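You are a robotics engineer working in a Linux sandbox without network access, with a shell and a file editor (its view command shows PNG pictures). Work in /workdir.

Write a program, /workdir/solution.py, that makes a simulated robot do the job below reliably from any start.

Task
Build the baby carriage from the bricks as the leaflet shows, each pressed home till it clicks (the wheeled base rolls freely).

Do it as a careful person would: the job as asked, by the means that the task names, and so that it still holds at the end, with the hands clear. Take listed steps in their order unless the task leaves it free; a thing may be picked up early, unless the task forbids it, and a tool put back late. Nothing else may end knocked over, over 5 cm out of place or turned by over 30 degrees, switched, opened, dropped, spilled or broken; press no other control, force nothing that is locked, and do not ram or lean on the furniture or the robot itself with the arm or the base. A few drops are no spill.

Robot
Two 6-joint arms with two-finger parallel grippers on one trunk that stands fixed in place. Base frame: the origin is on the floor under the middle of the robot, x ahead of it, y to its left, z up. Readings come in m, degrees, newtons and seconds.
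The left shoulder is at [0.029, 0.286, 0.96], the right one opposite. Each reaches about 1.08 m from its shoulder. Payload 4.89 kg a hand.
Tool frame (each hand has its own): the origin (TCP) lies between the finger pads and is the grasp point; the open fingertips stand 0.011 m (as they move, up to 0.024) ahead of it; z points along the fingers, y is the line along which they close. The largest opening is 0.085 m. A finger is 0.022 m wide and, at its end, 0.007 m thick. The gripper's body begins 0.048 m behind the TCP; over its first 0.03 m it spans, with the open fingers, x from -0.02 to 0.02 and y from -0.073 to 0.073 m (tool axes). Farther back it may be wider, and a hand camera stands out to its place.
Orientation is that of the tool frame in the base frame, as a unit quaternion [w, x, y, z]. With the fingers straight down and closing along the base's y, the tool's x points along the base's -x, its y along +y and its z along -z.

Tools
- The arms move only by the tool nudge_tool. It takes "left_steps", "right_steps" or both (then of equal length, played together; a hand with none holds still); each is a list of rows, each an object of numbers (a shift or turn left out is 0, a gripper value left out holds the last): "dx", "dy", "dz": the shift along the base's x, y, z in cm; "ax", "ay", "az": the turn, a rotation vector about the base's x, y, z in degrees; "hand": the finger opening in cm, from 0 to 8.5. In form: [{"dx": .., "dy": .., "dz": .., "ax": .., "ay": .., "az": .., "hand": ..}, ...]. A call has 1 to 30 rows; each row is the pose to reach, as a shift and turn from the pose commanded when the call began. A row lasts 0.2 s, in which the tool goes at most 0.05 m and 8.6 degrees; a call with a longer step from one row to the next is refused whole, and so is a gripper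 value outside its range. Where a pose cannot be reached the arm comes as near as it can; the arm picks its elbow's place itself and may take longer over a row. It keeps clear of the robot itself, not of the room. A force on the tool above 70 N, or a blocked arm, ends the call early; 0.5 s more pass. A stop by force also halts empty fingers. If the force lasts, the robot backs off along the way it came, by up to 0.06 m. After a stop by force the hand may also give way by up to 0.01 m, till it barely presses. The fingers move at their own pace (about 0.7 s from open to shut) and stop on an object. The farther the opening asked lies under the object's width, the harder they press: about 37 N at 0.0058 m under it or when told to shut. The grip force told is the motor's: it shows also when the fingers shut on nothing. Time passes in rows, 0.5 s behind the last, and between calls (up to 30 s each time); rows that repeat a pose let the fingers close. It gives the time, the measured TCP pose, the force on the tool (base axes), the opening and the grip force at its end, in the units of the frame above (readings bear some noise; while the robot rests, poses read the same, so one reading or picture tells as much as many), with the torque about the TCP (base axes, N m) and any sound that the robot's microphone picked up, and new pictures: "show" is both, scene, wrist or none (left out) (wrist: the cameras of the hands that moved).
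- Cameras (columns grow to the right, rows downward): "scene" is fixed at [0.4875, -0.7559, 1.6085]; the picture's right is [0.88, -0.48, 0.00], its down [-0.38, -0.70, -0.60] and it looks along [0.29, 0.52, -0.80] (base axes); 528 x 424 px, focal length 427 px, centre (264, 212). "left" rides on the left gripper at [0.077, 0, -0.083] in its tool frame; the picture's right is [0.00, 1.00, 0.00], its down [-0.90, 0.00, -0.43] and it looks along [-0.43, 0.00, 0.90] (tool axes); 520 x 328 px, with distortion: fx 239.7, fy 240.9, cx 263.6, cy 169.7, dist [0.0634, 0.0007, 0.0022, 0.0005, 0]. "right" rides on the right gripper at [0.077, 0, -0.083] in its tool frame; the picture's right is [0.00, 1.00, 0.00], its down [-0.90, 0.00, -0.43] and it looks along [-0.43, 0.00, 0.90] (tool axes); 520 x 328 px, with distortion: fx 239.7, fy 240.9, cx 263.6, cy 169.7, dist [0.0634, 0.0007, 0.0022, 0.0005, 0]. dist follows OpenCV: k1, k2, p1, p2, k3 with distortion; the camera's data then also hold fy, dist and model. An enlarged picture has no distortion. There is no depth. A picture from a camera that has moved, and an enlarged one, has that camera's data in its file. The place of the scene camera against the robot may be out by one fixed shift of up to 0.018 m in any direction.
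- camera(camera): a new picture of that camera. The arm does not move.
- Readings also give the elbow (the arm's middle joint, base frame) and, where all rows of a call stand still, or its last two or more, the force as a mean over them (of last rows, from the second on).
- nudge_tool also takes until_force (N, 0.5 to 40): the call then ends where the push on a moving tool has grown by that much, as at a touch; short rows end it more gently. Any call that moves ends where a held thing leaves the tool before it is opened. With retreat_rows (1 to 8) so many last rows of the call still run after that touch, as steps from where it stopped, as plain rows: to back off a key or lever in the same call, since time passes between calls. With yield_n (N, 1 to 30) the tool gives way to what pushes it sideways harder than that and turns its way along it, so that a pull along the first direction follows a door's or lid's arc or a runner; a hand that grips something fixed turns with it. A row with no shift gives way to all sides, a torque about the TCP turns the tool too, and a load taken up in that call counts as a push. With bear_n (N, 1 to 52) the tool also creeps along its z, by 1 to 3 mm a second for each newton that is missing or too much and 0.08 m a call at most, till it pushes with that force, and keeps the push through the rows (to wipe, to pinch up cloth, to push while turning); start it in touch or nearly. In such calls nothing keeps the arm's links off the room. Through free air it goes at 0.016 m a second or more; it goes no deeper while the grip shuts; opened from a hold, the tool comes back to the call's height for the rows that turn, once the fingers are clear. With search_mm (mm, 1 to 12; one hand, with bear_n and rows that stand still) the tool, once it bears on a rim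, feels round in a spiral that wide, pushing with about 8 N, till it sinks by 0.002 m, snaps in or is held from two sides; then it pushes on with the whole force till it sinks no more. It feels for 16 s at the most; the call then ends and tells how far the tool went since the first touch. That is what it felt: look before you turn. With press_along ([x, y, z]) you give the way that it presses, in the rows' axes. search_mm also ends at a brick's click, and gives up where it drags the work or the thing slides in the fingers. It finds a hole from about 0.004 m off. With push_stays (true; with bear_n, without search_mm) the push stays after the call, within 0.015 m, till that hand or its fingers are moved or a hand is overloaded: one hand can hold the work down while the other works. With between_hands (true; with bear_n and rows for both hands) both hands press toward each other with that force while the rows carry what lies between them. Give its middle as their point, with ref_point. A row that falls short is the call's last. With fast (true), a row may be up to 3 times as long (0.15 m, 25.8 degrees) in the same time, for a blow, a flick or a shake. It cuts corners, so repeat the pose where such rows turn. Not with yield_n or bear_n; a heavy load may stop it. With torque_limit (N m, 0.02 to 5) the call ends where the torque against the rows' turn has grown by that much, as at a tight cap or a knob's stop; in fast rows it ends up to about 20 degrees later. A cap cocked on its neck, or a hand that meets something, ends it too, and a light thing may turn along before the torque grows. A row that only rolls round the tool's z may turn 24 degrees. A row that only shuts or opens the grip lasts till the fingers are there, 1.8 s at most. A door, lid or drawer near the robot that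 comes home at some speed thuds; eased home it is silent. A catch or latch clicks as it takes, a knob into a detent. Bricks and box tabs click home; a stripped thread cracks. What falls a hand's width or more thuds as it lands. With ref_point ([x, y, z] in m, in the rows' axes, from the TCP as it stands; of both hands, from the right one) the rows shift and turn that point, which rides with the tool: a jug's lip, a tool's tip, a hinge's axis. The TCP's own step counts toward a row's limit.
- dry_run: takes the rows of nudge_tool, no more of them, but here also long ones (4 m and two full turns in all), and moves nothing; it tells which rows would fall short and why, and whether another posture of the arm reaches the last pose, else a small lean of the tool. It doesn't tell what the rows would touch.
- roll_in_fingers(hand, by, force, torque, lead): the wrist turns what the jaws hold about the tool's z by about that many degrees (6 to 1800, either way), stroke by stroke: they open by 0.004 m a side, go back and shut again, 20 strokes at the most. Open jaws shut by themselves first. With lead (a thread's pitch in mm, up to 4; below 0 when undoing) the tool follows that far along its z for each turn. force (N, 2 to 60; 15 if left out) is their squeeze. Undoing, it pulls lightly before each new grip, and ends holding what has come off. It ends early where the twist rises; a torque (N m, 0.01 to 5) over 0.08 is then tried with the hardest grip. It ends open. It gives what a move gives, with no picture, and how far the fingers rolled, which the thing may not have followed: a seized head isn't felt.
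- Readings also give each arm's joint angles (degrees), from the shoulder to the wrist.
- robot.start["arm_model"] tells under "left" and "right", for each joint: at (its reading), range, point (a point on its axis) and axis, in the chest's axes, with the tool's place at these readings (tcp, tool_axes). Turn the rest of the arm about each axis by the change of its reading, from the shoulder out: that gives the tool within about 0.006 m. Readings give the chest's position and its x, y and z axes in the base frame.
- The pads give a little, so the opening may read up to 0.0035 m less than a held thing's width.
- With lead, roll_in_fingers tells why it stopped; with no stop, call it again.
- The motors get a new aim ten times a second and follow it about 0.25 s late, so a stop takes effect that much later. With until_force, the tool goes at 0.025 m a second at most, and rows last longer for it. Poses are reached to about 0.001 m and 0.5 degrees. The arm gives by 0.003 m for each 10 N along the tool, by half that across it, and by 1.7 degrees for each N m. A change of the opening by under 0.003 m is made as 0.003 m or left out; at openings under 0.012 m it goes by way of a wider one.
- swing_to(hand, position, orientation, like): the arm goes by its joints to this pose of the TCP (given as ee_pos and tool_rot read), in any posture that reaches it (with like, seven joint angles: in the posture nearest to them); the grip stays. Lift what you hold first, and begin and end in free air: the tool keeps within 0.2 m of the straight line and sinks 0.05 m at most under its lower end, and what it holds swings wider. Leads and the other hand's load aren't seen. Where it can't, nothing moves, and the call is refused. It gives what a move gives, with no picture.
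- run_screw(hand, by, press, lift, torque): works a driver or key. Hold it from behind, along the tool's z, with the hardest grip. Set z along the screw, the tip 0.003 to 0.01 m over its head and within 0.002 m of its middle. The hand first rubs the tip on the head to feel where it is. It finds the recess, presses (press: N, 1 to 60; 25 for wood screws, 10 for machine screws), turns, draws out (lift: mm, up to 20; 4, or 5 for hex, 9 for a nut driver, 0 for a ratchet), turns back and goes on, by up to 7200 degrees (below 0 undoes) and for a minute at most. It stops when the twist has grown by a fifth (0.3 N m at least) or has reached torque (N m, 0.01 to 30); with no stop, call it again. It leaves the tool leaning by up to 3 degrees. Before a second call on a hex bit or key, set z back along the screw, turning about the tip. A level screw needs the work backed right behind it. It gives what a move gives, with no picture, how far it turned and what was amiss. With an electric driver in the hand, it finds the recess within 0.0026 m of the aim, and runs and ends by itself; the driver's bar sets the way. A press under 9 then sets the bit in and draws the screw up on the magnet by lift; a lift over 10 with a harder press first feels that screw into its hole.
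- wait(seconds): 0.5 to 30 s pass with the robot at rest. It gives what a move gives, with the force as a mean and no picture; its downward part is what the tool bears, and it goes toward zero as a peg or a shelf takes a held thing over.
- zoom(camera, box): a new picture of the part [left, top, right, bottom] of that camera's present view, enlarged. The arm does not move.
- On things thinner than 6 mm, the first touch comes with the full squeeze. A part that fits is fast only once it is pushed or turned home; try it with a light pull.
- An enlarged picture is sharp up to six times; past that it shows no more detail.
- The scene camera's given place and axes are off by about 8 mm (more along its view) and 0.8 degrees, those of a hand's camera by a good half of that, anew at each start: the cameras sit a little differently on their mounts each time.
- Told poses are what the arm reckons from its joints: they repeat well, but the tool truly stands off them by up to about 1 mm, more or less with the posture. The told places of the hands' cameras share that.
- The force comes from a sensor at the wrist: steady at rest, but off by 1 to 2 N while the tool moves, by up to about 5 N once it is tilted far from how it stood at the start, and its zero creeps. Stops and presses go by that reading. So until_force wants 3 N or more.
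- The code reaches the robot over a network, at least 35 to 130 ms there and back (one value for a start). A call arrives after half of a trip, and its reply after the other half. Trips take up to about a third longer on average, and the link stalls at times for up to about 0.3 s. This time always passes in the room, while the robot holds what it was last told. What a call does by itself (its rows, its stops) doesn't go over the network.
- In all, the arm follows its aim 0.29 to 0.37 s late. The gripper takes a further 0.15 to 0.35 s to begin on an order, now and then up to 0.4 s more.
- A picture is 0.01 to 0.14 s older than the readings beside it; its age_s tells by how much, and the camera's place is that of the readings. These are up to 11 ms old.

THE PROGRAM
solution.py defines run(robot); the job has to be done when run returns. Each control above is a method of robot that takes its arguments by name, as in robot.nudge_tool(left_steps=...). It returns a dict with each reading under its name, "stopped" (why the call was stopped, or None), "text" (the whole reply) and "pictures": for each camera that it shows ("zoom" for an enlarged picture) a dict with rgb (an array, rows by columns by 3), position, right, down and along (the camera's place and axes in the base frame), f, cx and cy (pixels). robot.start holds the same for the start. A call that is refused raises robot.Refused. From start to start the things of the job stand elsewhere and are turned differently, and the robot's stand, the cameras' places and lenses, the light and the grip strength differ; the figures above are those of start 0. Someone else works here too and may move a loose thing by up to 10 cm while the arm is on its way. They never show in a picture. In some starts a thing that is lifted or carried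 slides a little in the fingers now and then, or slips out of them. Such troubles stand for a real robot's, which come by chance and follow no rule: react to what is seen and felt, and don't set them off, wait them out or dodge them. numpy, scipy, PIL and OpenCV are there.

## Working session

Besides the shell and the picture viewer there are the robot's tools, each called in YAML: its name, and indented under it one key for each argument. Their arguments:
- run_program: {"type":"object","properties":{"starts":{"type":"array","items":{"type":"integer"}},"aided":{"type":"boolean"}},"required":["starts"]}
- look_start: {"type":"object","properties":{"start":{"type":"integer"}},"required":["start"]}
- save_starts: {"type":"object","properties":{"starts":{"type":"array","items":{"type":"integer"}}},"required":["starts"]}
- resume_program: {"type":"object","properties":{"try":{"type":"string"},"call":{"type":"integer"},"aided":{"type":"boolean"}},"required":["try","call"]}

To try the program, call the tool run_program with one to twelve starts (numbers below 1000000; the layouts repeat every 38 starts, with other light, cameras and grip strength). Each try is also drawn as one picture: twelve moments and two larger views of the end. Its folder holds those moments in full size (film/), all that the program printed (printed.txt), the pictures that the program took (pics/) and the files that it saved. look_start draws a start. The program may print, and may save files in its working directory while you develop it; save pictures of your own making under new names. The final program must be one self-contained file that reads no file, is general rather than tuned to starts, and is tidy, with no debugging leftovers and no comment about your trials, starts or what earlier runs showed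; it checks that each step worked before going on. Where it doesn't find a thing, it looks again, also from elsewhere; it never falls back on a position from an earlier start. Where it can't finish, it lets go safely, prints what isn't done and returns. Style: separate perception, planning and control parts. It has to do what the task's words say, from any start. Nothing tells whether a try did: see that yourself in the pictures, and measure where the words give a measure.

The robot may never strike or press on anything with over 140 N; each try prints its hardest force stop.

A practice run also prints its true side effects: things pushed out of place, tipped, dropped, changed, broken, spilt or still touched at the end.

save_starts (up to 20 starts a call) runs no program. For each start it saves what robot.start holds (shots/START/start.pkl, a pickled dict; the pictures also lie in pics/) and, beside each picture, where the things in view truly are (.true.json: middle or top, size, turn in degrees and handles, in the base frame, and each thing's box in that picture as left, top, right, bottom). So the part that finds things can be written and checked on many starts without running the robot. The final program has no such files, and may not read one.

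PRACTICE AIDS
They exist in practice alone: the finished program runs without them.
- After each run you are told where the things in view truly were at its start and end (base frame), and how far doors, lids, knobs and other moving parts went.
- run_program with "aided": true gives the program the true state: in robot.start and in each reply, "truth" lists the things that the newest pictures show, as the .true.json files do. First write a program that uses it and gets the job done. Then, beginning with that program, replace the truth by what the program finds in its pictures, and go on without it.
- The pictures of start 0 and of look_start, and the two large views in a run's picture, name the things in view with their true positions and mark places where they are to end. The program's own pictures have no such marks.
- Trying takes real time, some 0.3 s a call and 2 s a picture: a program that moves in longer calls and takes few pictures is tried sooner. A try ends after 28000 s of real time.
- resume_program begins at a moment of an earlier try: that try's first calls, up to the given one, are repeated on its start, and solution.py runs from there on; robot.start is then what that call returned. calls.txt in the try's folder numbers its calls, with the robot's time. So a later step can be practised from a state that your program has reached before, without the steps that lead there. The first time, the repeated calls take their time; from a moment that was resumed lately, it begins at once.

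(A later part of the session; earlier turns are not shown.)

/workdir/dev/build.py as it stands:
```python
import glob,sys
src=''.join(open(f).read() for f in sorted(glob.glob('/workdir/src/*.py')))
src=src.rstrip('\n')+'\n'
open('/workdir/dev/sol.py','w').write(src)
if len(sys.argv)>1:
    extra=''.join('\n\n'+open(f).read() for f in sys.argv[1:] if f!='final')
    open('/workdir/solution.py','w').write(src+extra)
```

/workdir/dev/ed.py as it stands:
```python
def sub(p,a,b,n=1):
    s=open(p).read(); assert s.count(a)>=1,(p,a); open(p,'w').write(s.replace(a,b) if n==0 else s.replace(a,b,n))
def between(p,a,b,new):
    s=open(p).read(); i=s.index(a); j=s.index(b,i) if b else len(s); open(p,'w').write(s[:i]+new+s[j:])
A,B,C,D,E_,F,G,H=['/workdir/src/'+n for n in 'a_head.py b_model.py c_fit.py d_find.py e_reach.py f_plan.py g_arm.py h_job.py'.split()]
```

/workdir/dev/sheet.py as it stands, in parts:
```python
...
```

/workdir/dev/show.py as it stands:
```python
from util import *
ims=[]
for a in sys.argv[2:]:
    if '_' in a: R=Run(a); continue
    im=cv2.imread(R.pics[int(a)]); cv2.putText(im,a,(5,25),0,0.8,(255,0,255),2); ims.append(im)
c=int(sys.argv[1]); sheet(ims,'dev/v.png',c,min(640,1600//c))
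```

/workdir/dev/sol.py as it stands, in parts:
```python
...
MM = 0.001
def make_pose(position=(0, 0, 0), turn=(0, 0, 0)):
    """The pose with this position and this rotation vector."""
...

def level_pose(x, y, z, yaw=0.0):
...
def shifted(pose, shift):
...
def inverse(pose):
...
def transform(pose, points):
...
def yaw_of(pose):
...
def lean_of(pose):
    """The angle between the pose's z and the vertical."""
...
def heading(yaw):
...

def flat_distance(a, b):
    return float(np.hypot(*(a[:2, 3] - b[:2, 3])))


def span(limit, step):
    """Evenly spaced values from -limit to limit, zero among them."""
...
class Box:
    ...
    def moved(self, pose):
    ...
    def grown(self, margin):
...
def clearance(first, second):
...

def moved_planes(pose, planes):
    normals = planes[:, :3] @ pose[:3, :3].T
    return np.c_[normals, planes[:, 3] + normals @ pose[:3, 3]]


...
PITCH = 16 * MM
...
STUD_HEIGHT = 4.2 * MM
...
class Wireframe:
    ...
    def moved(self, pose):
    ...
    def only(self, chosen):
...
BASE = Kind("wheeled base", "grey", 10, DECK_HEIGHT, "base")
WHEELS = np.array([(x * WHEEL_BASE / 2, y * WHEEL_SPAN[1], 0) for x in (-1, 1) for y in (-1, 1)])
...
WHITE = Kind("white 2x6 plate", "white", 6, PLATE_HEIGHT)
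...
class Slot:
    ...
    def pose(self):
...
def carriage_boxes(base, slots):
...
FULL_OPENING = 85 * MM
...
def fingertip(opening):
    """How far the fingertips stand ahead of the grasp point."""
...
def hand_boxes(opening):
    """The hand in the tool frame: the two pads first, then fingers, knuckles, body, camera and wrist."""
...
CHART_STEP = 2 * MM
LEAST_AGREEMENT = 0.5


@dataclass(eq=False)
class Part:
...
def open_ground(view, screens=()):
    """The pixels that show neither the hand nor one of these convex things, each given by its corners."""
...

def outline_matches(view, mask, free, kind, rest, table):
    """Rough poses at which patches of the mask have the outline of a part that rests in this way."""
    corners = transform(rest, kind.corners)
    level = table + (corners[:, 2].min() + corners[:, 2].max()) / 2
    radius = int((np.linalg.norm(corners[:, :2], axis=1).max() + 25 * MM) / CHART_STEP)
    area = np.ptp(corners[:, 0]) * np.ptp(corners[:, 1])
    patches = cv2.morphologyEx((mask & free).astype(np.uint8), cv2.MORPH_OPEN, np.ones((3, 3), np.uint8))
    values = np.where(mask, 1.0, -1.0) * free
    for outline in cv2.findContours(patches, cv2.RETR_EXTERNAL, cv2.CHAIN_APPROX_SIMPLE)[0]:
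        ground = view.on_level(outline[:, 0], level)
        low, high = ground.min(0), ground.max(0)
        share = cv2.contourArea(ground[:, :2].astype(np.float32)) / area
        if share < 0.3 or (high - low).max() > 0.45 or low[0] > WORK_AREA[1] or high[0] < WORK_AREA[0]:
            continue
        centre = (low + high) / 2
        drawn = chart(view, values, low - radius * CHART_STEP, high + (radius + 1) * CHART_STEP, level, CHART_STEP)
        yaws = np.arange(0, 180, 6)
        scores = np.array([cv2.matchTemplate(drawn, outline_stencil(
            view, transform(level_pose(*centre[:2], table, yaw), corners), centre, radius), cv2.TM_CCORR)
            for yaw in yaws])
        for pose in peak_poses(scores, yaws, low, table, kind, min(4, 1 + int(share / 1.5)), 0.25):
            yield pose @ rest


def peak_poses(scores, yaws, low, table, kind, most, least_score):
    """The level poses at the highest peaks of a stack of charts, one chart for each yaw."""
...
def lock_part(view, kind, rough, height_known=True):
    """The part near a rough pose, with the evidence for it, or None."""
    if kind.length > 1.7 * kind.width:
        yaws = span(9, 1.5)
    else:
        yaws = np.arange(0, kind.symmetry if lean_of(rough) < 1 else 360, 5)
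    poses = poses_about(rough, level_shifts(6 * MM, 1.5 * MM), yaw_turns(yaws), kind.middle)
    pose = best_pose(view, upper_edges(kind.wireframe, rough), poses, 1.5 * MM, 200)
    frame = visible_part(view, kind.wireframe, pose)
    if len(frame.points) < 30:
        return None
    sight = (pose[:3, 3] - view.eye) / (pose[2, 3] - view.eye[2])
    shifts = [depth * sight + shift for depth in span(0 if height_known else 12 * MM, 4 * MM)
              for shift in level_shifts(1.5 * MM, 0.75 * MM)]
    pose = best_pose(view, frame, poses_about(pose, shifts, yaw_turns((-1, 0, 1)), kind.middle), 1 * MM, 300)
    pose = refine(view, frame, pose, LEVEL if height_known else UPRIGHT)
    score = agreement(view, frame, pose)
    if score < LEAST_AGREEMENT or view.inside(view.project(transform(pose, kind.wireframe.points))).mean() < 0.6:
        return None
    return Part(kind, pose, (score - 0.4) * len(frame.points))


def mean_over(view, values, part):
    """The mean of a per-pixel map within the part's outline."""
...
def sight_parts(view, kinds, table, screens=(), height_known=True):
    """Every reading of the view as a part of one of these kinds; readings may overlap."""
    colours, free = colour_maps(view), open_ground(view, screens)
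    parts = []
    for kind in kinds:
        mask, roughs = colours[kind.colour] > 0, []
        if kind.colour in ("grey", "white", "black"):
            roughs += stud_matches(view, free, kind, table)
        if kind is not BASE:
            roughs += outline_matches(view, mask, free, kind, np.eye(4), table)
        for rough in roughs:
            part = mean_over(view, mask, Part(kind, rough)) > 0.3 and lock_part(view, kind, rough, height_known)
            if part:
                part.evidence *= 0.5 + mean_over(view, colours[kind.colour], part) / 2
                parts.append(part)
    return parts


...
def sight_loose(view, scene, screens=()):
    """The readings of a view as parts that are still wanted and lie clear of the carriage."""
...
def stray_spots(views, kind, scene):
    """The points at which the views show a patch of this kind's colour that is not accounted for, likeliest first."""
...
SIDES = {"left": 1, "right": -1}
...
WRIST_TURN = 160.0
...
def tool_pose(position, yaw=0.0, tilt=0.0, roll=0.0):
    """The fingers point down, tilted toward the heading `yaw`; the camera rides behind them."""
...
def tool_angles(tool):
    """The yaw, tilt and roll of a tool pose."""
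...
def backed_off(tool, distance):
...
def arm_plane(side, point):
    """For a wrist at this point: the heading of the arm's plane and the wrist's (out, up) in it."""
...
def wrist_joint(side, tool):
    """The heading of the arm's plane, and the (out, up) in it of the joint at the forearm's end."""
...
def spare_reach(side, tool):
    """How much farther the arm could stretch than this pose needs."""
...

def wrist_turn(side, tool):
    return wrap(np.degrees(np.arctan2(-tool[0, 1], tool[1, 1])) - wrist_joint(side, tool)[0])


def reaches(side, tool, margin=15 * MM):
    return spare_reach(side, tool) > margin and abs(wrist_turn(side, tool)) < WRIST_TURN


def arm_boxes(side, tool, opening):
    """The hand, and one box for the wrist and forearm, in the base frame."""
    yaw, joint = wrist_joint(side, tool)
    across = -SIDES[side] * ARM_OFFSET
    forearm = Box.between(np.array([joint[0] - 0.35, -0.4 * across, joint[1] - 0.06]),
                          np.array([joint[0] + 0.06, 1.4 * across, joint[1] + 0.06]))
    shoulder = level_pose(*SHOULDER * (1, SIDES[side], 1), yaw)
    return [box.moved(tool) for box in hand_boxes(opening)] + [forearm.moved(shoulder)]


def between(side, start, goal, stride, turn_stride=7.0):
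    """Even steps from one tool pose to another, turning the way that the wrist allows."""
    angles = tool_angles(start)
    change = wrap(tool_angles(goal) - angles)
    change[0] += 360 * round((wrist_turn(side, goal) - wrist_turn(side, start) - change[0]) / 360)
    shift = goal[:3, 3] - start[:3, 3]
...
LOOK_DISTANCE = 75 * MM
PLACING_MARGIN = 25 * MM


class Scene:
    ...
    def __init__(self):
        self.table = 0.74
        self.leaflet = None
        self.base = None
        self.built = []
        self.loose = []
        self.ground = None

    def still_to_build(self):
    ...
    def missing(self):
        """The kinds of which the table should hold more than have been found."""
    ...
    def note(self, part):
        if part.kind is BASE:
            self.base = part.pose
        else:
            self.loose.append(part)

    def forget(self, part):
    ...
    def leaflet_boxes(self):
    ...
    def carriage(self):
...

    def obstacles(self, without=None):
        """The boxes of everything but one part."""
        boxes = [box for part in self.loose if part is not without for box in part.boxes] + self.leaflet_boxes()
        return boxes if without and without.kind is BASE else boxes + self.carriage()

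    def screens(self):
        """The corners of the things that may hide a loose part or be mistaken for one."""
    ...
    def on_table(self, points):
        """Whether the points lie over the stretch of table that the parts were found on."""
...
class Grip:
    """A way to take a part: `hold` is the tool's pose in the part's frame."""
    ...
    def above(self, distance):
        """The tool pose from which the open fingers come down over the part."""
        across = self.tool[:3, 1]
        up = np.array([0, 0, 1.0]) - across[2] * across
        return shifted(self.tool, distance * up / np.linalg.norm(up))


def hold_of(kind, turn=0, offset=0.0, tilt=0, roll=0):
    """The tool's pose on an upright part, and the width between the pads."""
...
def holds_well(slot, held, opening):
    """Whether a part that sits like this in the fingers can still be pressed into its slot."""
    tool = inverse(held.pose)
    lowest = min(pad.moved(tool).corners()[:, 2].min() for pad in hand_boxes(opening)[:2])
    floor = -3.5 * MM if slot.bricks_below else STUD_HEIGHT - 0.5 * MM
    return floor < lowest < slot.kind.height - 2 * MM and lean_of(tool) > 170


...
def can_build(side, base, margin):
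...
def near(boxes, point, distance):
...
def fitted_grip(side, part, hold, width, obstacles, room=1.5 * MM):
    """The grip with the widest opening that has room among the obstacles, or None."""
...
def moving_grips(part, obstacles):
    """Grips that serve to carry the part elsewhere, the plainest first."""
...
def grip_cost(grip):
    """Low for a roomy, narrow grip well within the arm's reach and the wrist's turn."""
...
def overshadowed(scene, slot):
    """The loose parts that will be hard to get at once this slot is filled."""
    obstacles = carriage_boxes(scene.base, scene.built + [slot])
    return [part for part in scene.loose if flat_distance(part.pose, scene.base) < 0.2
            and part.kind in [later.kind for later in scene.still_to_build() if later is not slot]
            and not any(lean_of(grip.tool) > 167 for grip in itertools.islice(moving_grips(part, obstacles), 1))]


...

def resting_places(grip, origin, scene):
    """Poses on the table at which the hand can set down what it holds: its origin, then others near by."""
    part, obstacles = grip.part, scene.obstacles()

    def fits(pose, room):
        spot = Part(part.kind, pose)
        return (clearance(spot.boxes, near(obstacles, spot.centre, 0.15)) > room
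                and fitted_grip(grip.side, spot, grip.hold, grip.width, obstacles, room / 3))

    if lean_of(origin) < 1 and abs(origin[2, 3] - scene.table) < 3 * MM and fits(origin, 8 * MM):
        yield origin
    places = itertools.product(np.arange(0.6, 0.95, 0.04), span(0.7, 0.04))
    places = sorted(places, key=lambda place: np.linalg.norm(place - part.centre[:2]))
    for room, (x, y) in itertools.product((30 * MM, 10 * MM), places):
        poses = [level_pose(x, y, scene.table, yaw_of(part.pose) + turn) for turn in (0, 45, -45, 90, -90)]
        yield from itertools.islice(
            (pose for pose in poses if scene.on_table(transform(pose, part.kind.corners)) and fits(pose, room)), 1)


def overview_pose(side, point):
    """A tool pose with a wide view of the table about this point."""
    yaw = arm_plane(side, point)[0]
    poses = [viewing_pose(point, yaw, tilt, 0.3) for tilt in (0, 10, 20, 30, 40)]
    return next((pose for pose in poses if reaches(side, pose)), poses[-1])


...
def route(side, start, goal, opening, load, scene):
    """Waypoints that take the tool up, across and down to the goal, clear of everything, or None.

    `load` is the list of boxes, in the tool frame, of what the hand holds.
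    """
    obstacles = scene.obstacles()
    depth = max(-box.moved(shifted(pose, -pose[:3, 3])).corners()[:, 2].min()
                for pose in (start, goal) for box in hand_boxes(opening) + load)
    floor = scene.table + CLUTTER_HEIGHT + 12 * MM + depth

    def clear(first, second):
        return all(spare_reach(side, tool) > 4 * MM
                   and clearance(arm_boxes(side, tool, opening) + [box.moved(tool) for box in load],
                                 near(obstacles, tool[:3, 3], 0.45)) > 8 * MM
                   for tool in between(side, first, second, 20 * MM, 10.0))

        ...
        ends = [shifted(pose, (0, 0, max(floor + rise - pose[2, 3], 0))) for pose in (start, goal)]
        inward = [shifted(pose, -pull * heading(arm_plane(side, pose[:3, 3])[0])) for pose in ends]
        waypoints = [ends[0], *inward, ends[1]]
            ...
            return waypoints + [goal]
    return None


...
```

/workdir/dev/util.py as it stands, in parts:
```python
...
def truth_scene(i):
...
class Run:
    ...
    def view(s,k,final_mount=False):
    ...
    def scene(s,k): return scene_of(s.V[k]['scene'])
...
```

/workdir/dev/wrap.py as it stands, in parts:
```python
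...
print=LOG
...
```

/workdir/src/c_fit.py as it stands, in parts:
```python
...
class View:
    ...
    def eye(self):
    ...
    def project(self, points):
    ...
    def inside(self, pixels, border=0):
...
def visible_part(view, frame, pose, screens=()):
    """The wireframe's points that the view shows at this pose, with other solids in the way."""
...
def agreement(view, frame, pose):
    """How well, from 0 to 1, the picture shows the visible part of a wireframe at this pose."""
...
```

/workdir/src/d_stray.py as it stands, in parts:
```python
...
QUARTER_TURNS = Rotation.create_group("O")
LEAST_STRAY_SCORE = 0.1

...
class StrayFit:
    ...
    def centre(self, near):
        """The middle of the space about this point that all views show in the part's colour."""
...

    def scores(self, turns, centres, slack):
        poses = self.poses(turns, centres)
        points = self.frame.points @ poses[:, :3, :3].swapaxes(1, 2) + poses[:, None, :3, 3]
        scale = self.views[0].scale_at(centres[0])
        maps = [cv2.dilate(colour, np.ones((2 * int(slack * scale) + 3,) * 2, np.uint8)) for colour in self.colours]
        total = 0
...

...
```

View /workdir/dev/v.png

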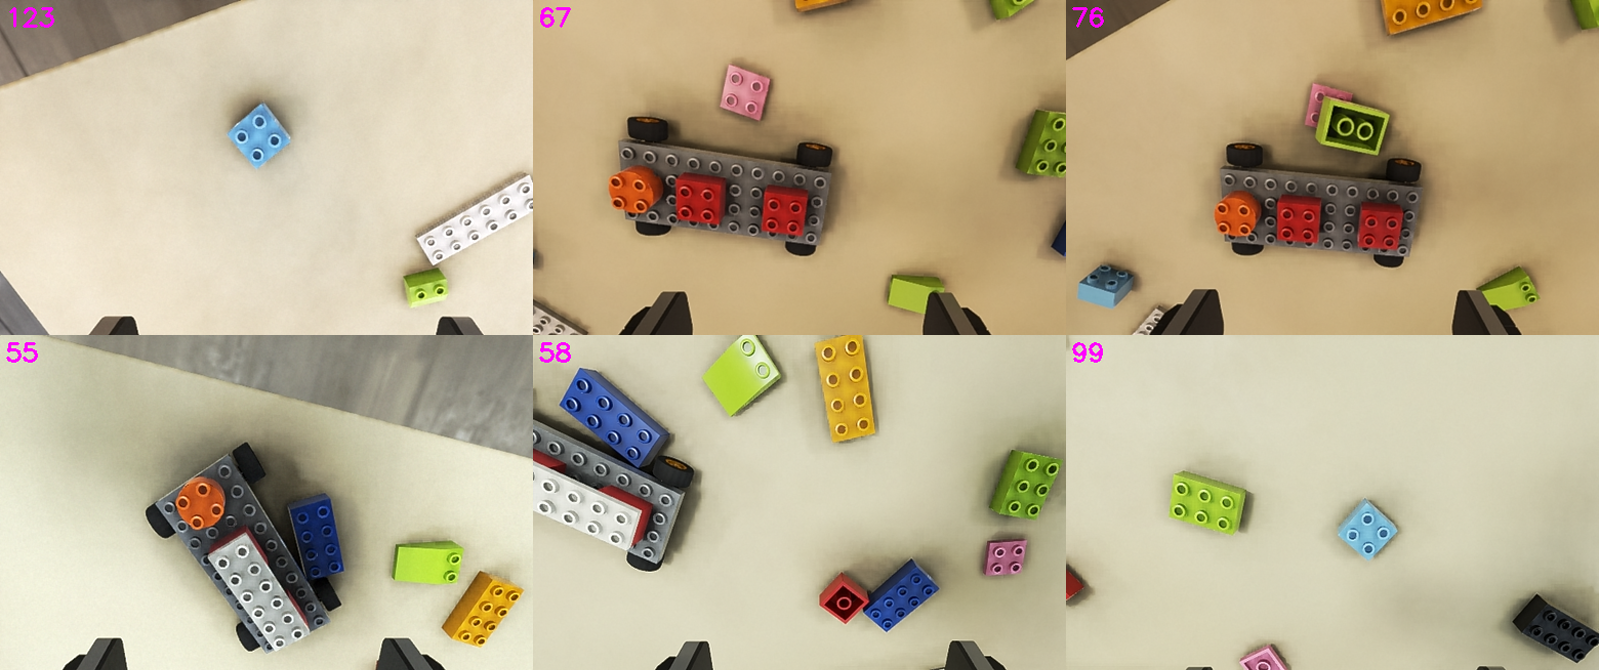

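```bash
cd /workdir && cat > dev/t28.py <<'E'
from util import *
for name,k in (('021_start76',76),('021_start77',58)):
    R=Run(name); v=R.view(k); sc=R.scene(k)
    print(name,[ (p.kind.name,p.pose[:2,3].round(3)) for p in sc.loose if v.inside(v.project(p.centre))])
    for p in sight_loose(v,sc):
        fr=visible_part(v,p.kind.wireframe,p.pose)
        print('  ',p.kind.name,p.pose[:2,3].round(3),'ev %.0f agr %.2f stud %.2f body %.2f'%(p.evidence,agreement(v,fr,p.pose),agreement(v,fr.only(fr.on_stud),p.pose),agreement(v,fr.only(~fr.on_stud),p.pose)))
    print([k.name for k in sc.missing()])
    for kd in sc.missing(): print(kd.name,stray_spots([v],kd,sc))
E
python3 dev/t28.py
```

```text
021_start76 [('green 2x3 slope', array([0.922, 0.071])), ('green 2x3 slope', array([ 0.712, -0.004]))]
   green 2x2 slope [0.921 0.079] ev 37 agr 0.57 stud 0.72 body 0.50
   green 2x3 slope [0.922 0.071] ev 74 agr 0.78 stud 0.73 body 0.81
   green 2x3 slope [ 0.712 -0.004] ev 26 agr 0.50 stud 0.25 body 0.60
['blue 2x4 brick', 'yellow 2x4 brick', 'pink 2x2 plate', 'green 2x3 brick']
blue 2x4 brick [array([ 0.748, -0.282,  0.75 ])]
yellow 2x4 brick [array([0.661, 0.069, 0.75 ])]
pink 2x2 plate [array([ 0.685, -0.021,  0.75 ])]
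green 2x3 brick []
021_start77 [('blue 2x4 brick', array([ 0.677, -0.089])), ('green 2x3 brick', array([0.818, 0.196])), ('blue 2x4 brick', array([0.887, 0.079])), ('pink 2x2 plate', array([0.881, 0.179])), ('red 2x2 brick', array([0.874, 0.03 ])), ('yellow 2x4 brick', array([0.709, 0.078])), ('green 2x3 slope', array([0.678, 0.01 ]))]
   blue 2x4 brick [0.887 0.079] ev 188 agr 0.79 stud 0.78 body 0.82
   blue 2x4 brick [ 0.677 -0.089] ev 190 agr 0.80 stud 0.72 body 0.90
   yellow 2x4 brick [0.71  0.078] ev 220 agr 0.88 stud 0.86 body 0.92
   light blue 2x2 brick [0.879 0.093] ev 51 agr 0.69 stud 0.78 body 0.61
   light blue 2x2 brick [ 0.691 -0.081] ev 70 agr 0.69 stud 0.70 body 0.68
   light blue 2x2 brick [ 0.663 -0.097] ev 45 agr 0.59 stud 0.74 body 0.45
   pink 2x2 plate [0.881 0.178] ev 117 agr 0.83 stud 0.85 body 0.81
   red 2x2 brick [0.874 0.03 ] ev 43 agr 0.54 stud 0.19 body 0.85
   green 2x4 brick [0.825 0.193] ev 107 agr 0.64 stud 0.65 body 0.62
   green 2x3 brick [0.818 0.196] ev 182 agr 0.88 stud 0.91 body 0.85
   green 2x3 brick [0.678 0.01 ] ev 46 agr 0.54 stud 0.34 body 0.79
   green 2x2 slope [0.825 0.193] ev 24 agr 0.50 stud 0.88 body 0.34
   green 2x2 slope [0.819 0.214] ev 32 agr 0.55 stud 0.85 body 0.39
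   green 2x3 slope [0.818 0.196] ev 81 agr 0.71 stud 0.91 body 0.63
   green 2x3 slope [0.678 0.01 ] ev 98 agr 0.84 stud 0.78 body 0.86
['red 2x2 brick']
red 2x2 brick []
```

```bash
cd /workdir && cat > dev/t29.py <<'E'
from util import *
import collections
S=collections.defaultdict(list)
for d in sorted(glob.glob('/workdir/runs/019*')):
    R=Run(d.split('/')[-1]); sc=R.scene(26)
    for k in range(12):
        v=R.view(k,True)
        for p in sc.loose:
            if not v.inside(v.project(p.corners)).all(): continue
            if mean_over(v,open_ground(v,sc.screens()),p)<0.9: continue
            q=lock_part(v,p.kind,p.pose)
            if not q: S[p.kind.name].append(-1); continue
            fr=visible_part(v,p.kind.wireframe,q.pose)
            S[p.kind.name].append(agreement(v,fr.only(fr.on_stud),q.pose))
for k,a in S.items():
    a=np.array(a); print(k,len(a),'none',(a<0).sum(),np.sort(a[a>=0])[:6].round(2),np.median(a).round(2))
E
python3 dev/t29.py
```

```text
green 2x3 slope 29 none 0 [0.63 0.69 0.7  0.71 0.71 0.72] 0.77
yellow 2x4 brick 23 none 2 [0.66 0.66 0.67 0.69 0.69 0.7 ] 0.73
red 2x2 brick 117 none 0 [0.46 0.48 0.48 0.5  0.52 0.54] 0.7
orange round brick 26 none 0 [0.64 0.66 0.68 0.68 0.71 0.71] 0.75
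blue 2x4 brick 58 none 0 [0.53 0.54 0.55 0.59 0.59 0.59] 0.68
white 2x6 plate 22 none 0 [0.61 0.66 0.67 0.69 0.69 0.7 ] 0.75
green 2x3 brick 21 none 0 [0.56 0.64 0.64 0.71 0.72 0.72] 0.77
pink 2x2 plate 34 none 0 [0.7  0.72 0.72 0.73 0.73 0.74] 0.8
light blue 2x2 brick 65 none 0 [0.63 0.64 0.65 0.67 0.68 0.69] 0.78
black 2x4 brick 25 none 0 [0.42 0.43 0.43 0.45 0.47 0.48] 0.59
green 2x4 brick 19 none 0 [0.68 0.7  0.7  0.7  0.73 0.74] 0.76
green 2x2 slope 25 none 0 [0.61 0.69 0.69 0.71 0.74 0.75] 0.79
```

```bash
cd /workdir && cp -r src src_bak1 && cat > /tmp/p1.py <<'E'
import sys; sys.path.insert(0,'/workdir/dev')
from ed import *
S='/workdir/src/d_stray.py'
# geometry helpers
sub(A,'''def flat_distance(a, b):''','''def unit(vector):
    return vector / np.linalg.norm(vector)


def flat_distance(a, b):''')
sub(A,'''def moved_planes(''','''def lowest(boxes):
    return min(box.corners()[:, 2].min() for box in boxes)


def moved_planes(''')
# stud check
sub(D,'''LEAST_AGREEMENT = 0.5
''','''LEAST_AGREEMENT = 0.5
LEAST_STUD_AGREEMENT = 0.36
''')
sub(D,'''    if score < LEAST_AGREEMENT or view.inside(view.project(transform(pose, kind.wireframe.points))).mean() < 0.6:
        return None''','''    if (score < LEAST_AGREEMENT or agreement(view, frame.only(frame.on_stud), pose) < LEAST_STUD_AGREEMENT
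            or view.inside(view.project(transform(pose, kind.wireframe.points))).mean() < 0.6):
        return None''')
sub(D,'''    if kind.length > 1.7 * kind.width:
        yaws = span(9, 1.5)
    else:
        yaws = np.arange(0, kind.symmetry if lean_of(rough) < 1 else 360, 5)
''','''    yaws = span(9, 1.5) if kind.length > 1.7 * kind.width else np.arange(0, kind.symmetry, 5)
''')
sub(D,'''def outline_matches(view, mask, free, kind, rest, table):
    """Rough poses at which patches of the mask have the outline of a part that rests in this way."""
    corners = transform(rest, kind.corners)
''','''def outline_matches(view, mask, free, kind, table):
    """Rough poses at which patches of the mask have the outline of an upright part."""
    corners = kind.corners
''')
sub(D,'''        for pose in peak_poses(scores, yaws, low, table, kind, min(4, 1 + int(share / 1.5)), 0.25):
            yield pose @ rest
''','''        yield from peak_poses(scores, yaws, low, table, kind, min(4, 1 + int(share / 1.5)), 0.25)
''')
sub(D,"outline_matches(view, mask, free, kind, np.eye(4), table)","outline_matches(view, mask, free, kind, table)")
# stray scoring in chunks
sub(S,"LEAST_STRAY_SCORE = 0.1","LEAST_STRAY_SCORE = 0.2")
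sub(S,'''    def scores(self, turns, centres, slack):
        poses = self.poses(turns, centres)''','''    def scores(self, turns, centres, slack):
        if len(turns) > 1000:
            return np.r_[self.scores(turns[:1000], centres[:1000], slack), self.scores(turns[1000:], centres[1000:], slack)]
        poses = self.poses(turns, centres)''')
# reach
between(E_,'def wrist_turn(','def arm_boxes(','''def wrist_turn(side, tool):
    """The angle of the arm's last joint."""
    link = np.cross(tool[:3, 2], heading(wrist_joint(side, tool)[0] + 90))
    return np.degrees(np.arctan2(-link @ tool[:3, 1], -link @ tool[:3, 0]))


def clears_forearm(side, tool):
    """Whether the hand leans so little toward its own forearm that it cannot meet it."""
    yaw, fingers = wrist_joint(side, tool)[0], tool[:3, 2]
    return fingers @ heading(yaw) > -0.75 and -0.8 < fingers @ heading(yaw + 90 * SIDES[side]) < 0.55


def reaches(side, tool, margin=15 * MM):
    return spare_reach(side, tool) > margin and abs(wrist_turn(side, tool)) < WRIST_TURN and clears_forearm(side, tool)


def straightened(tool):
    """The pose with no more tilt than is safe while the hand turns."""
    yaw, tilt, roll = tool_angles(tool)
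    return tool_pose(tool[:3, 3], yaw, np.clip(tilt, -33, 33), roll)


''')
# plan
sub(F,'''        self.loose = []
        self.ground = None
''','''        self.loose = []  # the parts that stand upright on the table
        self.strays = []  # the parts that are known to lie otherwise
        self.ground = None
''')
sub(F,'''        if part.kind is BASE:
            self.base = None
        else:
            self.loose.remove(part)
''','''        self.loose = [other for other in self.loose if other is not part]
        self.strays = [other for other in self.strays if other is not part]
        if part.kind is BASE:
            self.base = None
''')
sub(F,'''        boxes = [box for part in self.loose if part is not without for box in part.boxes] + self.leaflet_boxes()
        return boxes if without and without.kind is BASE else boxes + self.carriage()
''','''        return self.clutter(without) + ([] if without and without.kind is BASE else self.carriage())
''')
sub(F,'''    def obstacles(self, without=None):''','''    def clutter(self, *without):
        """The boxes of everything but the carriage and these parts."""
        return [box for part in self.loose + self.strays if part not in without for box in part.boxes] + self.leaflet_boxes()

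    def obstacles(self, without=None):''')
sub(F,'''        up = np.array([0, 0, 1.0]) - across[2] * across
        return shifted(self.tool, distance * up / np.linalg.norm(up))''','''        return shifted(self.tool, distance * unit((0, 0, 1) - across[2] * across))''')
sub(F,'''    lowest = min(pad.moved(tool).corners()[:, 2].min() for pad in hand_boxes(opening)[:2])
    floor = -3.5 * MM if slot.bricks_below else STUD_HEIGHT - 0.5 * MM
    return floor < lowest < slot.kind.height - 2 * MM and lean_of(tool) > 170''','''    tips = lowest([pad.moved(tool) for pad in hand_boxes(opening)[:2]])
    floor = -3.5 * MM if slot.bricks_below else STUD_HEIGHT - 0.5 * MM
    return floor < tips < slot.kind.height - 2 * MM and lean_of(tool) > 170''')
sub(F,'''    obstacles = carriage_boxes(scene.base, scene.built + [slot])
''','''    obstacles = [box.grown(6 * MM) for box in carriage_boxes(scene.base, scene.built + [slot])]
''')
between(F,'def resting_places(','def overview_pose(','''def off_the_table(side, tool, width, table):
    """Whether the fingers, shut on this width or open, and the rest of the arm keep off the table."""
    return all(lowest(boxes[:4]) > table + 0.9 * MM and lowest(boxes[4:]) > table + 9 * MM
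               for boxes in (arm_boxes(side, tool, opening) for opening in (width, min(width + 14 * MM, FULL_OPENING))))


def attitudes(kind, hold, width):
    """The poses in which a part in this hold may be set down at the origin, the most upright first."""
    poses = []
    for pose in [np.eye(4)] + [tool_pose((0, 0, 0), 0, tilt) @ inverse(hold) for tilt in STEEP_TILTS]:
        hand = [box.moved(pose @ hold) for box in hand_boxes(width)]
        foot = transform(pose, kind.corners)[:, 2].min()
        floor = min(foot, lowest(hand[:4]) - 1 * MM)
        if foot - floor < 6 * MM and lowest(hand[4:]) > floor + 9 * MM and (pose @ hold)[2, 2] < -0.4:
            poses.append(shifted(pose, -np.r_[transform(pose, kind.middle)[:2], floor]))
    return sorted(poses, key=lean_of)


def resting_places(grip, origin, scene):
    """Poses on the table at which the hand can set down what it holds: its origin, then others near by."""
    part, obstacles = grip.part, scene.obstacles()

    def fits(pose, room):
        spot = Part(part.kind, pose)
        return (reaches(grip.side, pose @ grip.hold) and clearance(spot.boxes, near(obstacles, spot.centre, 0.15)) > room
                and off_the_table(grip.side, pose @ grip.hold, grip.width, scene.table - 0.3 * MM)
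                and fitted_grip(grip.side, spot, grip.hold, grip.width, obstacles, room / 3))

    if stands(origin, scene.table) and fits(origin, 8 * MM):
        yield origin
    places = itertools.product(np.arange(0.6, 0.95, 0.04), span(0.7, 0.04))
    places = sorted(places, key=lambda place: np.linalg.norm(place - part.centre[:2]))
    for rest, room in itertools.product(attitudes(part.kind, grip.hold, grip.width), (30 * MM, 10 * MM)):
        yaw = tool_angles(grip.tool)[0] - tool_angles(rest @ grip.hold)[0]
        for x, y in places:
            poses = [level_pose(x, y, scene.table, yaw + turn) @ rest for turn in sorted(range(-150, 181, 30), key=abs)]
            yield from itertools.islice(
                (pose for pose in poses if scene.on_table(transform(pose, part.kind.corners)) and fits(pose, room)), 1)


def stands(pose, table):
    """Whether a part at this pose stands upright on the table."""
    return lean_of(pose) < 3 and abs(pose[2, 3] - table) < 2 * MM


def pinches(part):
    """Tool poses, each with its width, whose fingertips meet across a part that may lie any way up."""
    kind, (lengthwise, crosswise, upward) = part.kind, part.pose[:3, :3].T
    if kind.form == "round" and abs(upward[2]) < 0.95:
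        crosswise = unit(np.cross(upward, (0, 0, 1)))
    slide = max(kind.length / 2 - PITCH, 0)
    spans = [(lengthwise, kind.length, 0)] + [(axis, width, offset) for offset in sorted({0, slide, -slide}) for axis, width
                                              in ((crosswise, kind.width), (upward, kind.height + STUD_HEIGHT))]
    for (axis, width, offset), way, tilt in itertools.product(spans, (1, -1), STEEP_TILTS[::2]):
        if abs(axis[2]) < 0.6 and width < 70 * MM:
            x, y, z = way * axis
            tool = tool_pose(part.boxes[0].pose[:3, 3] + offset * lengthwise,
                             np.degrees(np.arctan2(-x, y)), 0, np.degrees(np.arcsin(z))) @ make_pose(turn=(0, -tilt, 0))
            yield backed_off(tool, fingertip(width) - 5 * MM), width


def bearing_area(grip):
    """How much of the pads' faces bears on the part from both sides."""
    x, z = (axis.ravel() for axis in np.meshgrid(span(10 * MM, 1 * MM), fingertip(grip.width) - np.arange(1, 35) * MM))
    inside = [np.any([(transform(grip.hold, np.c_[x, np.full_like(x, y), z]) @ planes[:, :3].T < planes[:, 3]).all(1)
                      for planes in grip.part.kind.wireframe.solids], 0)
              for y in np.array([-1, 1]) * (grip.width / 2 - 1 * MM)]
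    return np.all(inside, 0).sum() * MM ** 2


def righting_grips(part, obstacles, table):
    """Grips on a part that may lie any way up."""
    for (tool, width), side in itertools.product(pinches(part), SIDES):
        if not reaches(side, tool, 0):
            continue
        centred = Grip(side, part, inverse(part.pose) @ tool, width, width)
        tools = [centred.above(lift) for lift in np.arange(0, 15, 2) * MM]
        grips = (fitted_grip(side, part, inverse(part.pose) @ tool, width, obstacles)
                 for tool in tools if off_the_table(side, tool, width, table + 0.8 * MM))
        grip = next(filter(None, grips), None)
        if (grip and bearing_area(grip) > 55 * MM ** 2
                and clearance([box.moved(grip.tool) for box in hand_boxes(width)[4:]], part.boxes) > 3 * MM):
            yield grip


def righting_cost(grip):
    """Low for a firm and easy grip with which the part can be set down nearly upright."""
    lean = min(map(lean_of, attitudes(grip.part.kind, grip.hold, grip.width)), default=180)
    tilt = 180 - lean_of(grip.tool)
    return max(lean, 10) + 0.2 * tilt + 5 * grip_cost(grip) - min(bearing_area(grip) / MM ** 2, 250) / 25


def carriage_grips(scene):
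    """Grips on the carriage, those nearest to its middle first."""
    members = scene.members()
    for member in sorted(members, key=lambda member: flat_distance(member.pose, scene.base)):
        rest = [box for other in members if other is not member for box in other.boxes]
        yield from itertools.islice(moving_grips(member, scene.clutter() + rest), 3)


def plan_shift(scene, serves):
    """A grip on the carriage and the nearest pose that `serves` and that it can be slid to, or None."""
    grips, clutter = list(itertools.islice(carriage_grips(scene), 9)), scene.clutter()
    room = min(clearance(scene.carriage(), clutter) - 0.5 * MM, 6 * MM)

    def free(pose):
        return clearance(carriage_boxes(pose, scene.built), near(clutter, pose[:3, 3], 0.12)) > room

    for distance, turn, way in itertools.product((0.03, 0.06, 0.09, 0.12), (0, 25, -25), range(0, 360, 30)):
        path = [level_pose(*scene.base[:3, 3] + share * distance * heading(yaw_of(scene.base) + way),
                           yaw_of(scene.base) + share * turn) for share in np.linspace(0.1, 1, 10)]
        goal = path[-1]
        if (scene.on_table(transform(goal, WHEELS)) and any(can_build(side, goal, PLACING_MARGIN + 5 * MM) for side in SIDES)
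                and all(map(free, path)) and serves(goal)):
            for grip in grips:
                member = Part(grip.part.kind, goal @ inverse(scene.base) @ grip.part.pose)
                if fitted_grip(grip.side, member, grip.hold, grip.width, clutter):
                    return grip, goal
    return None


''')
sub(F,'''PLACING_MARGIN = 25 * MM
''','''PLACING_MARGIN = 25 * MM
STEEP_TILTS = np.arange(-60, 61, 7.5)
''')
sub(F,'''    depth = max(-box.moved(shifted(pose, -pose[:3, 3])).corners()[:, 2].min()
                for pose in (start, goal) for box in hand_boxes(opening) + load)
''','''    depth = max(pose[2, 3] - lowest([box.moved(pose) for box in hand_boxes(opening) + load])
                for pose in [start] + between(side, start, goal, 2.0, 20.0))
''')
sub(F,"inward = [shifted(pose, -pull * heading(arm_plane(side, pose[:3, 3])[0])) for pose in ends]","inward = [shifted(straightened(pose), -pull * heading(arm_plane(side, pose[:3, 3])[0])) for pose in ends]")
E
python3 /tmp/p1.py && python3 dev/build.py && cd dev && time python3 t11.py
```

```text
0 B:t0
1 B:t0 green2x4:t12 green2x2slope:t0
2 B:t0 red2x2:t12 yellow2x4:t22L
3 B:t0 blue2x4:t22L pink2x2plate:t12
4 B:t0 green2x3:t12L green2x2slope:t22
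5 B:t0 blue2x4:t0 yellow2x4:t12
6 B:t0 green2x2slope:t0
7 B:t0 blue2x4:t12 green2x3:t12L
8 B:t0
9 B:t0 blue2x4:t0 green2x4:t12
10 B:t22 green2x3:t12
11 B:t0
12 B:t0 yellow2x4:t12
13 B:t0
14 B:t0 red2x2:t12
15 B:t0 red2x2:t22 green2x3:t12L
16 B:t0 red2x2:t12
17 B:t0 red2x2:t12 blue2x4:t12L yellow2x4:t12L green2x3:t12
18 B:t0 yellow2x4:t12 green2x4:t0 green2x2slope:t0
19 B:t0 green2x3:t12
20 B:t0
21 B:t0 green2x2slope:t0
22 B:t0 blue2x4:t12L
23 B:t0 red2x2:t12 blue2x4:t12 green2x4:t22
24 B:t12 red2x2:t12
25 B:t0
26 B:t0 white2x6plate:t0
27 B:t12 red2x2:t12 pink2x2plate:t12
28 B:t0 red2x2:t22 blue2x4:t12 green2x4:t0 green2x3:t22
29 B:t0 red2x2:t12
30 B:t0 blue2x4:t12 red2x2:t12 green2x4:t12L
31 B:t12
32 B:t0 green2x2slope:t0
33 B:t0 !!white2x6plate[ 0.96 -0.17],112 blue2x4:t0L green2x2slope:t12
34 B:t32 yellow2x4:t0
35 B:t0 blue2x4:t12L yellow2x4:t32L
36 B:t0 lightblue2x2:t22
37 B:t0 green2x4:t12
real	0m2.552s
user	0m2.412s
sys	0m0.134s
```

```bash
cd /workdir/dev && cat > t30.py <<'E'
from util import *
import sol
sc=truth_scene(33); p=[p for p in sc.loose if p.kind is WHITE][0]
print(p.pose[:2,3],yaw_of(p.pose))
old=sol.clears_forearm; sol.clears_forearm=lambda s,t:True
for g in itertools.islice(moving_grips(p,sc.obstacles(p)),10):
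    yaw=wrist_joint(g.side,g.tool)[0]; f=g.tool[:3,2]
    print(g.side,tool_angles(g.tool),'spare %.3f'%spare_reach(g.side,g.tool),f@heading(yaw),f@heading(yaw+90*SIDES[g.side]),wrist_turn(g.side,g.tool),g.opening)
E
python3 t30.py; grep -n "" ../runs/021_start74/log.txt | tail -5; grep -n "F \[" ../runs/021_start74/moves.txt | grep -i "force" | grep -v until | head
```

```text
[ 0.963 -0.169] 112.0
23: 780.8 #428 v110 STRAY red_2x2_brick 109 111 0.8720804377900846 -0.12615430599584512 0.7502
24: 780.8 #428 v110    fit [ 859.31 -130.67  756.54 -100.41  -42.42 -101.17] 0.35786476731300354
25: 806.2 #442 v113 UPRIGHT black 2x4 brick
26: 838.0 #458 v116 UPRIGHT green 2x2 slope
27: 838.0 #458 v116 built 9 cpu 101
296: 718.6 #395 l 1 [0.  0.  0.  0.  0.  0.  8.5]  [0.7568, 0.1674, 0.8558] F [39.0, -1.1, -10.3] w 0.078 0.1 ['stops so far: 1, the hardest at 245 N', 'stopped in row 1 (left hand): the force on the tool passed its limit at 245 N (the readings are from after the']
```

```bash
cd /workdir/dev && cat > t30.py <<'E'
from util import *
import sol
R=Run('019_start71'); 
for k in (41,42,43,44):
    sc=R.scene(k); p=[p for p in sc.loose if p.kind is WHITE]
    if not p: continue
    p=p[0]; print(k,p.pose[:2,3],yaw_of(p.pose))
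    for g in itertools.islice(moving_grips(p,sc.obstacles(p)),4):
        yaw=wrist_joint(g.side,g.tool)[0]; f=g.tool[:3,2]
        print('  ',g.side,tool_angles(g.tool),'spare %.3f'%spare_reach(g.side,g.tool),f@heading(yaw),f@heading(yaw+90*SIDES[g.side]),wrist_turn(g.side,g.tool),g.opening)
sc=truth_scene(33); p=[p for p in sc.loose if p.kind is WHITE][0]
for side in SIDES:
  for turn in (0,180):
    for roll in (0,-3,3,-6,6):
        print(side,turn,roll,[ '%.0f'%(1000*spare_reach(side,p.pose@hold_of(WHITE,turn,off,tilt,roll)[0])) for tilt in (0,22,40) for off in (-.028,.028)])
E
python3 t30.py; python3 show.py 3 019_start71 41 42 44
```

```text
41 [ 0.96  -0.171] 112.72722537568421
   right [-67.273  12.      3.   ] spare 0.011 0.09602490650513747 0.19138218064683082 -76.64465888325955 0.0455
   right [-67.273  12.      3.   ] spare 0.012 0.09314300294217227 0.19280120005168813 -77.51647145700188 0.0455
   right [-67.273  12.      3.   ] spare 0.013 0.09022856646947425 0.19418220189121413 -78.39223719441594 0.0455
   right [-67.273  22.      3.   ] spare 0.013 0.1156836771812752 0.35958596676801635 -78.22070926933381 0.0455
42 [ 0.96  -0.171] 112.72722537568421
   right [-67.273  12.      3.   ] spare 0.011 0.09602490650513747 0.19138218064683082 -76.64465888325955 0.0455
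   right [-67.273  12.      3.   ] spare 0.012 0.09314300294217227 0.19280120005168813 -77.51647145700188 0.0455
   right [-67.273  12.      3.   ] spare 0.013 0.09022856646947425 0.19418220189121413 -78.39223719441594 0.0455
   right [-67.273  22.      3.   ] spare 0.013 0.1156836771812752 0.35958596676801635 -78.22070926933381 0.0455
43 [ 0.963 -0.17 ] 112.6078404477678
   right [-67.392  22.      3.   ] spare 0.010 0.11484753120582494 0.3598538944196237 -78.36235088967301 0.0455
   right [-67.392  22.      3.   ] spare 0.010 0.10939492953295724 0.36154879358880715 -79.28423578818935 0.0455
   right [-67.392  22.      3.   ] spare 0.010 0.10390367304091674 0.3631649865855034 -80.20968782876677 0.0455
   right [-67.392  32.      3.   ] spare 0.010 0.11891773287624047 0.518307714050937 -79.62917521883516 0.0455
44 [ 0.963 -0.17 ] 112.75064148262673
   right [-67.249  22.      3.   ] spare 0.010 0.11578286361175204 0.3595540420702448 -78.20390233724042 0.0455
   right [-67.249  22.      3.   ] spare 0.011 0.11033553764286098 0.3612628541771901 -79.12541998594236 0.0455
   right [-67.249  22.      3.   ] spare 0.011 0.10484892348013339 0.36289321283298487 -80.05058663916817 0.0455
   right [-67.249  32.      3.   ] spare 0.010 0.120266907686227 0.5179963170221067 -79.4564589811984 0.0455
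left 0 0 ['-177', '-131', '-263', '-215', '-334', '-285']
left 0 -3 ['-169', '-123', '-255', '-207', '-325', '-276']
left 0 3 ['-185', '-139', '-271', '-224', '-342', '-293']
left 0 -6 ['-162', '-115', '-246', '-198', '-316', '-267']
left 0 6 ['-194', '-148', '-280', '-233', '-350', '-302']
left 180 0 ['-131', '-177', '-57', '-102', '-15', '-59']
left 180 -3 ['-139', '-185', '-65', '-110', '-22', '-66']
left 180 3 ['-123', '-169', '-50', '-95', '-8', '-53']
left 180 -6 ['-148', '-194', '-74', '-118', '-30', '-73']
left 180 6 ['-115', '-162', '-43', '-88', '-2', '-47']
right 0 0 ['-16', '-9', '-35', '-23', '-58', '-41']
right 0 -3 ['-2', '5', '-20', '-8', '-42', '-25']
right 0 3 ['-30', '-24', '-50', '-37', '-73', '-56']
right 0 -6 ['12', '19', '-6', '6', '-27', '-10']
right 0 6 ['-44', '-38', '-65', '-53', '-88', '-72']
right 180 0 ['-9', '-16', '-5', '-6', '-9', '-6']
right 180 -3 ['-24', '-30', '-19', '-20', '-23', '-19']
right 180 3 ['5', '-2', '8', '8', '5', '7']
right 180 -6 ['-38', '-44', '-34', '-34', '-37', '-33']
right 180 6 ['19', '12', '22', '21', '17', '20']
```

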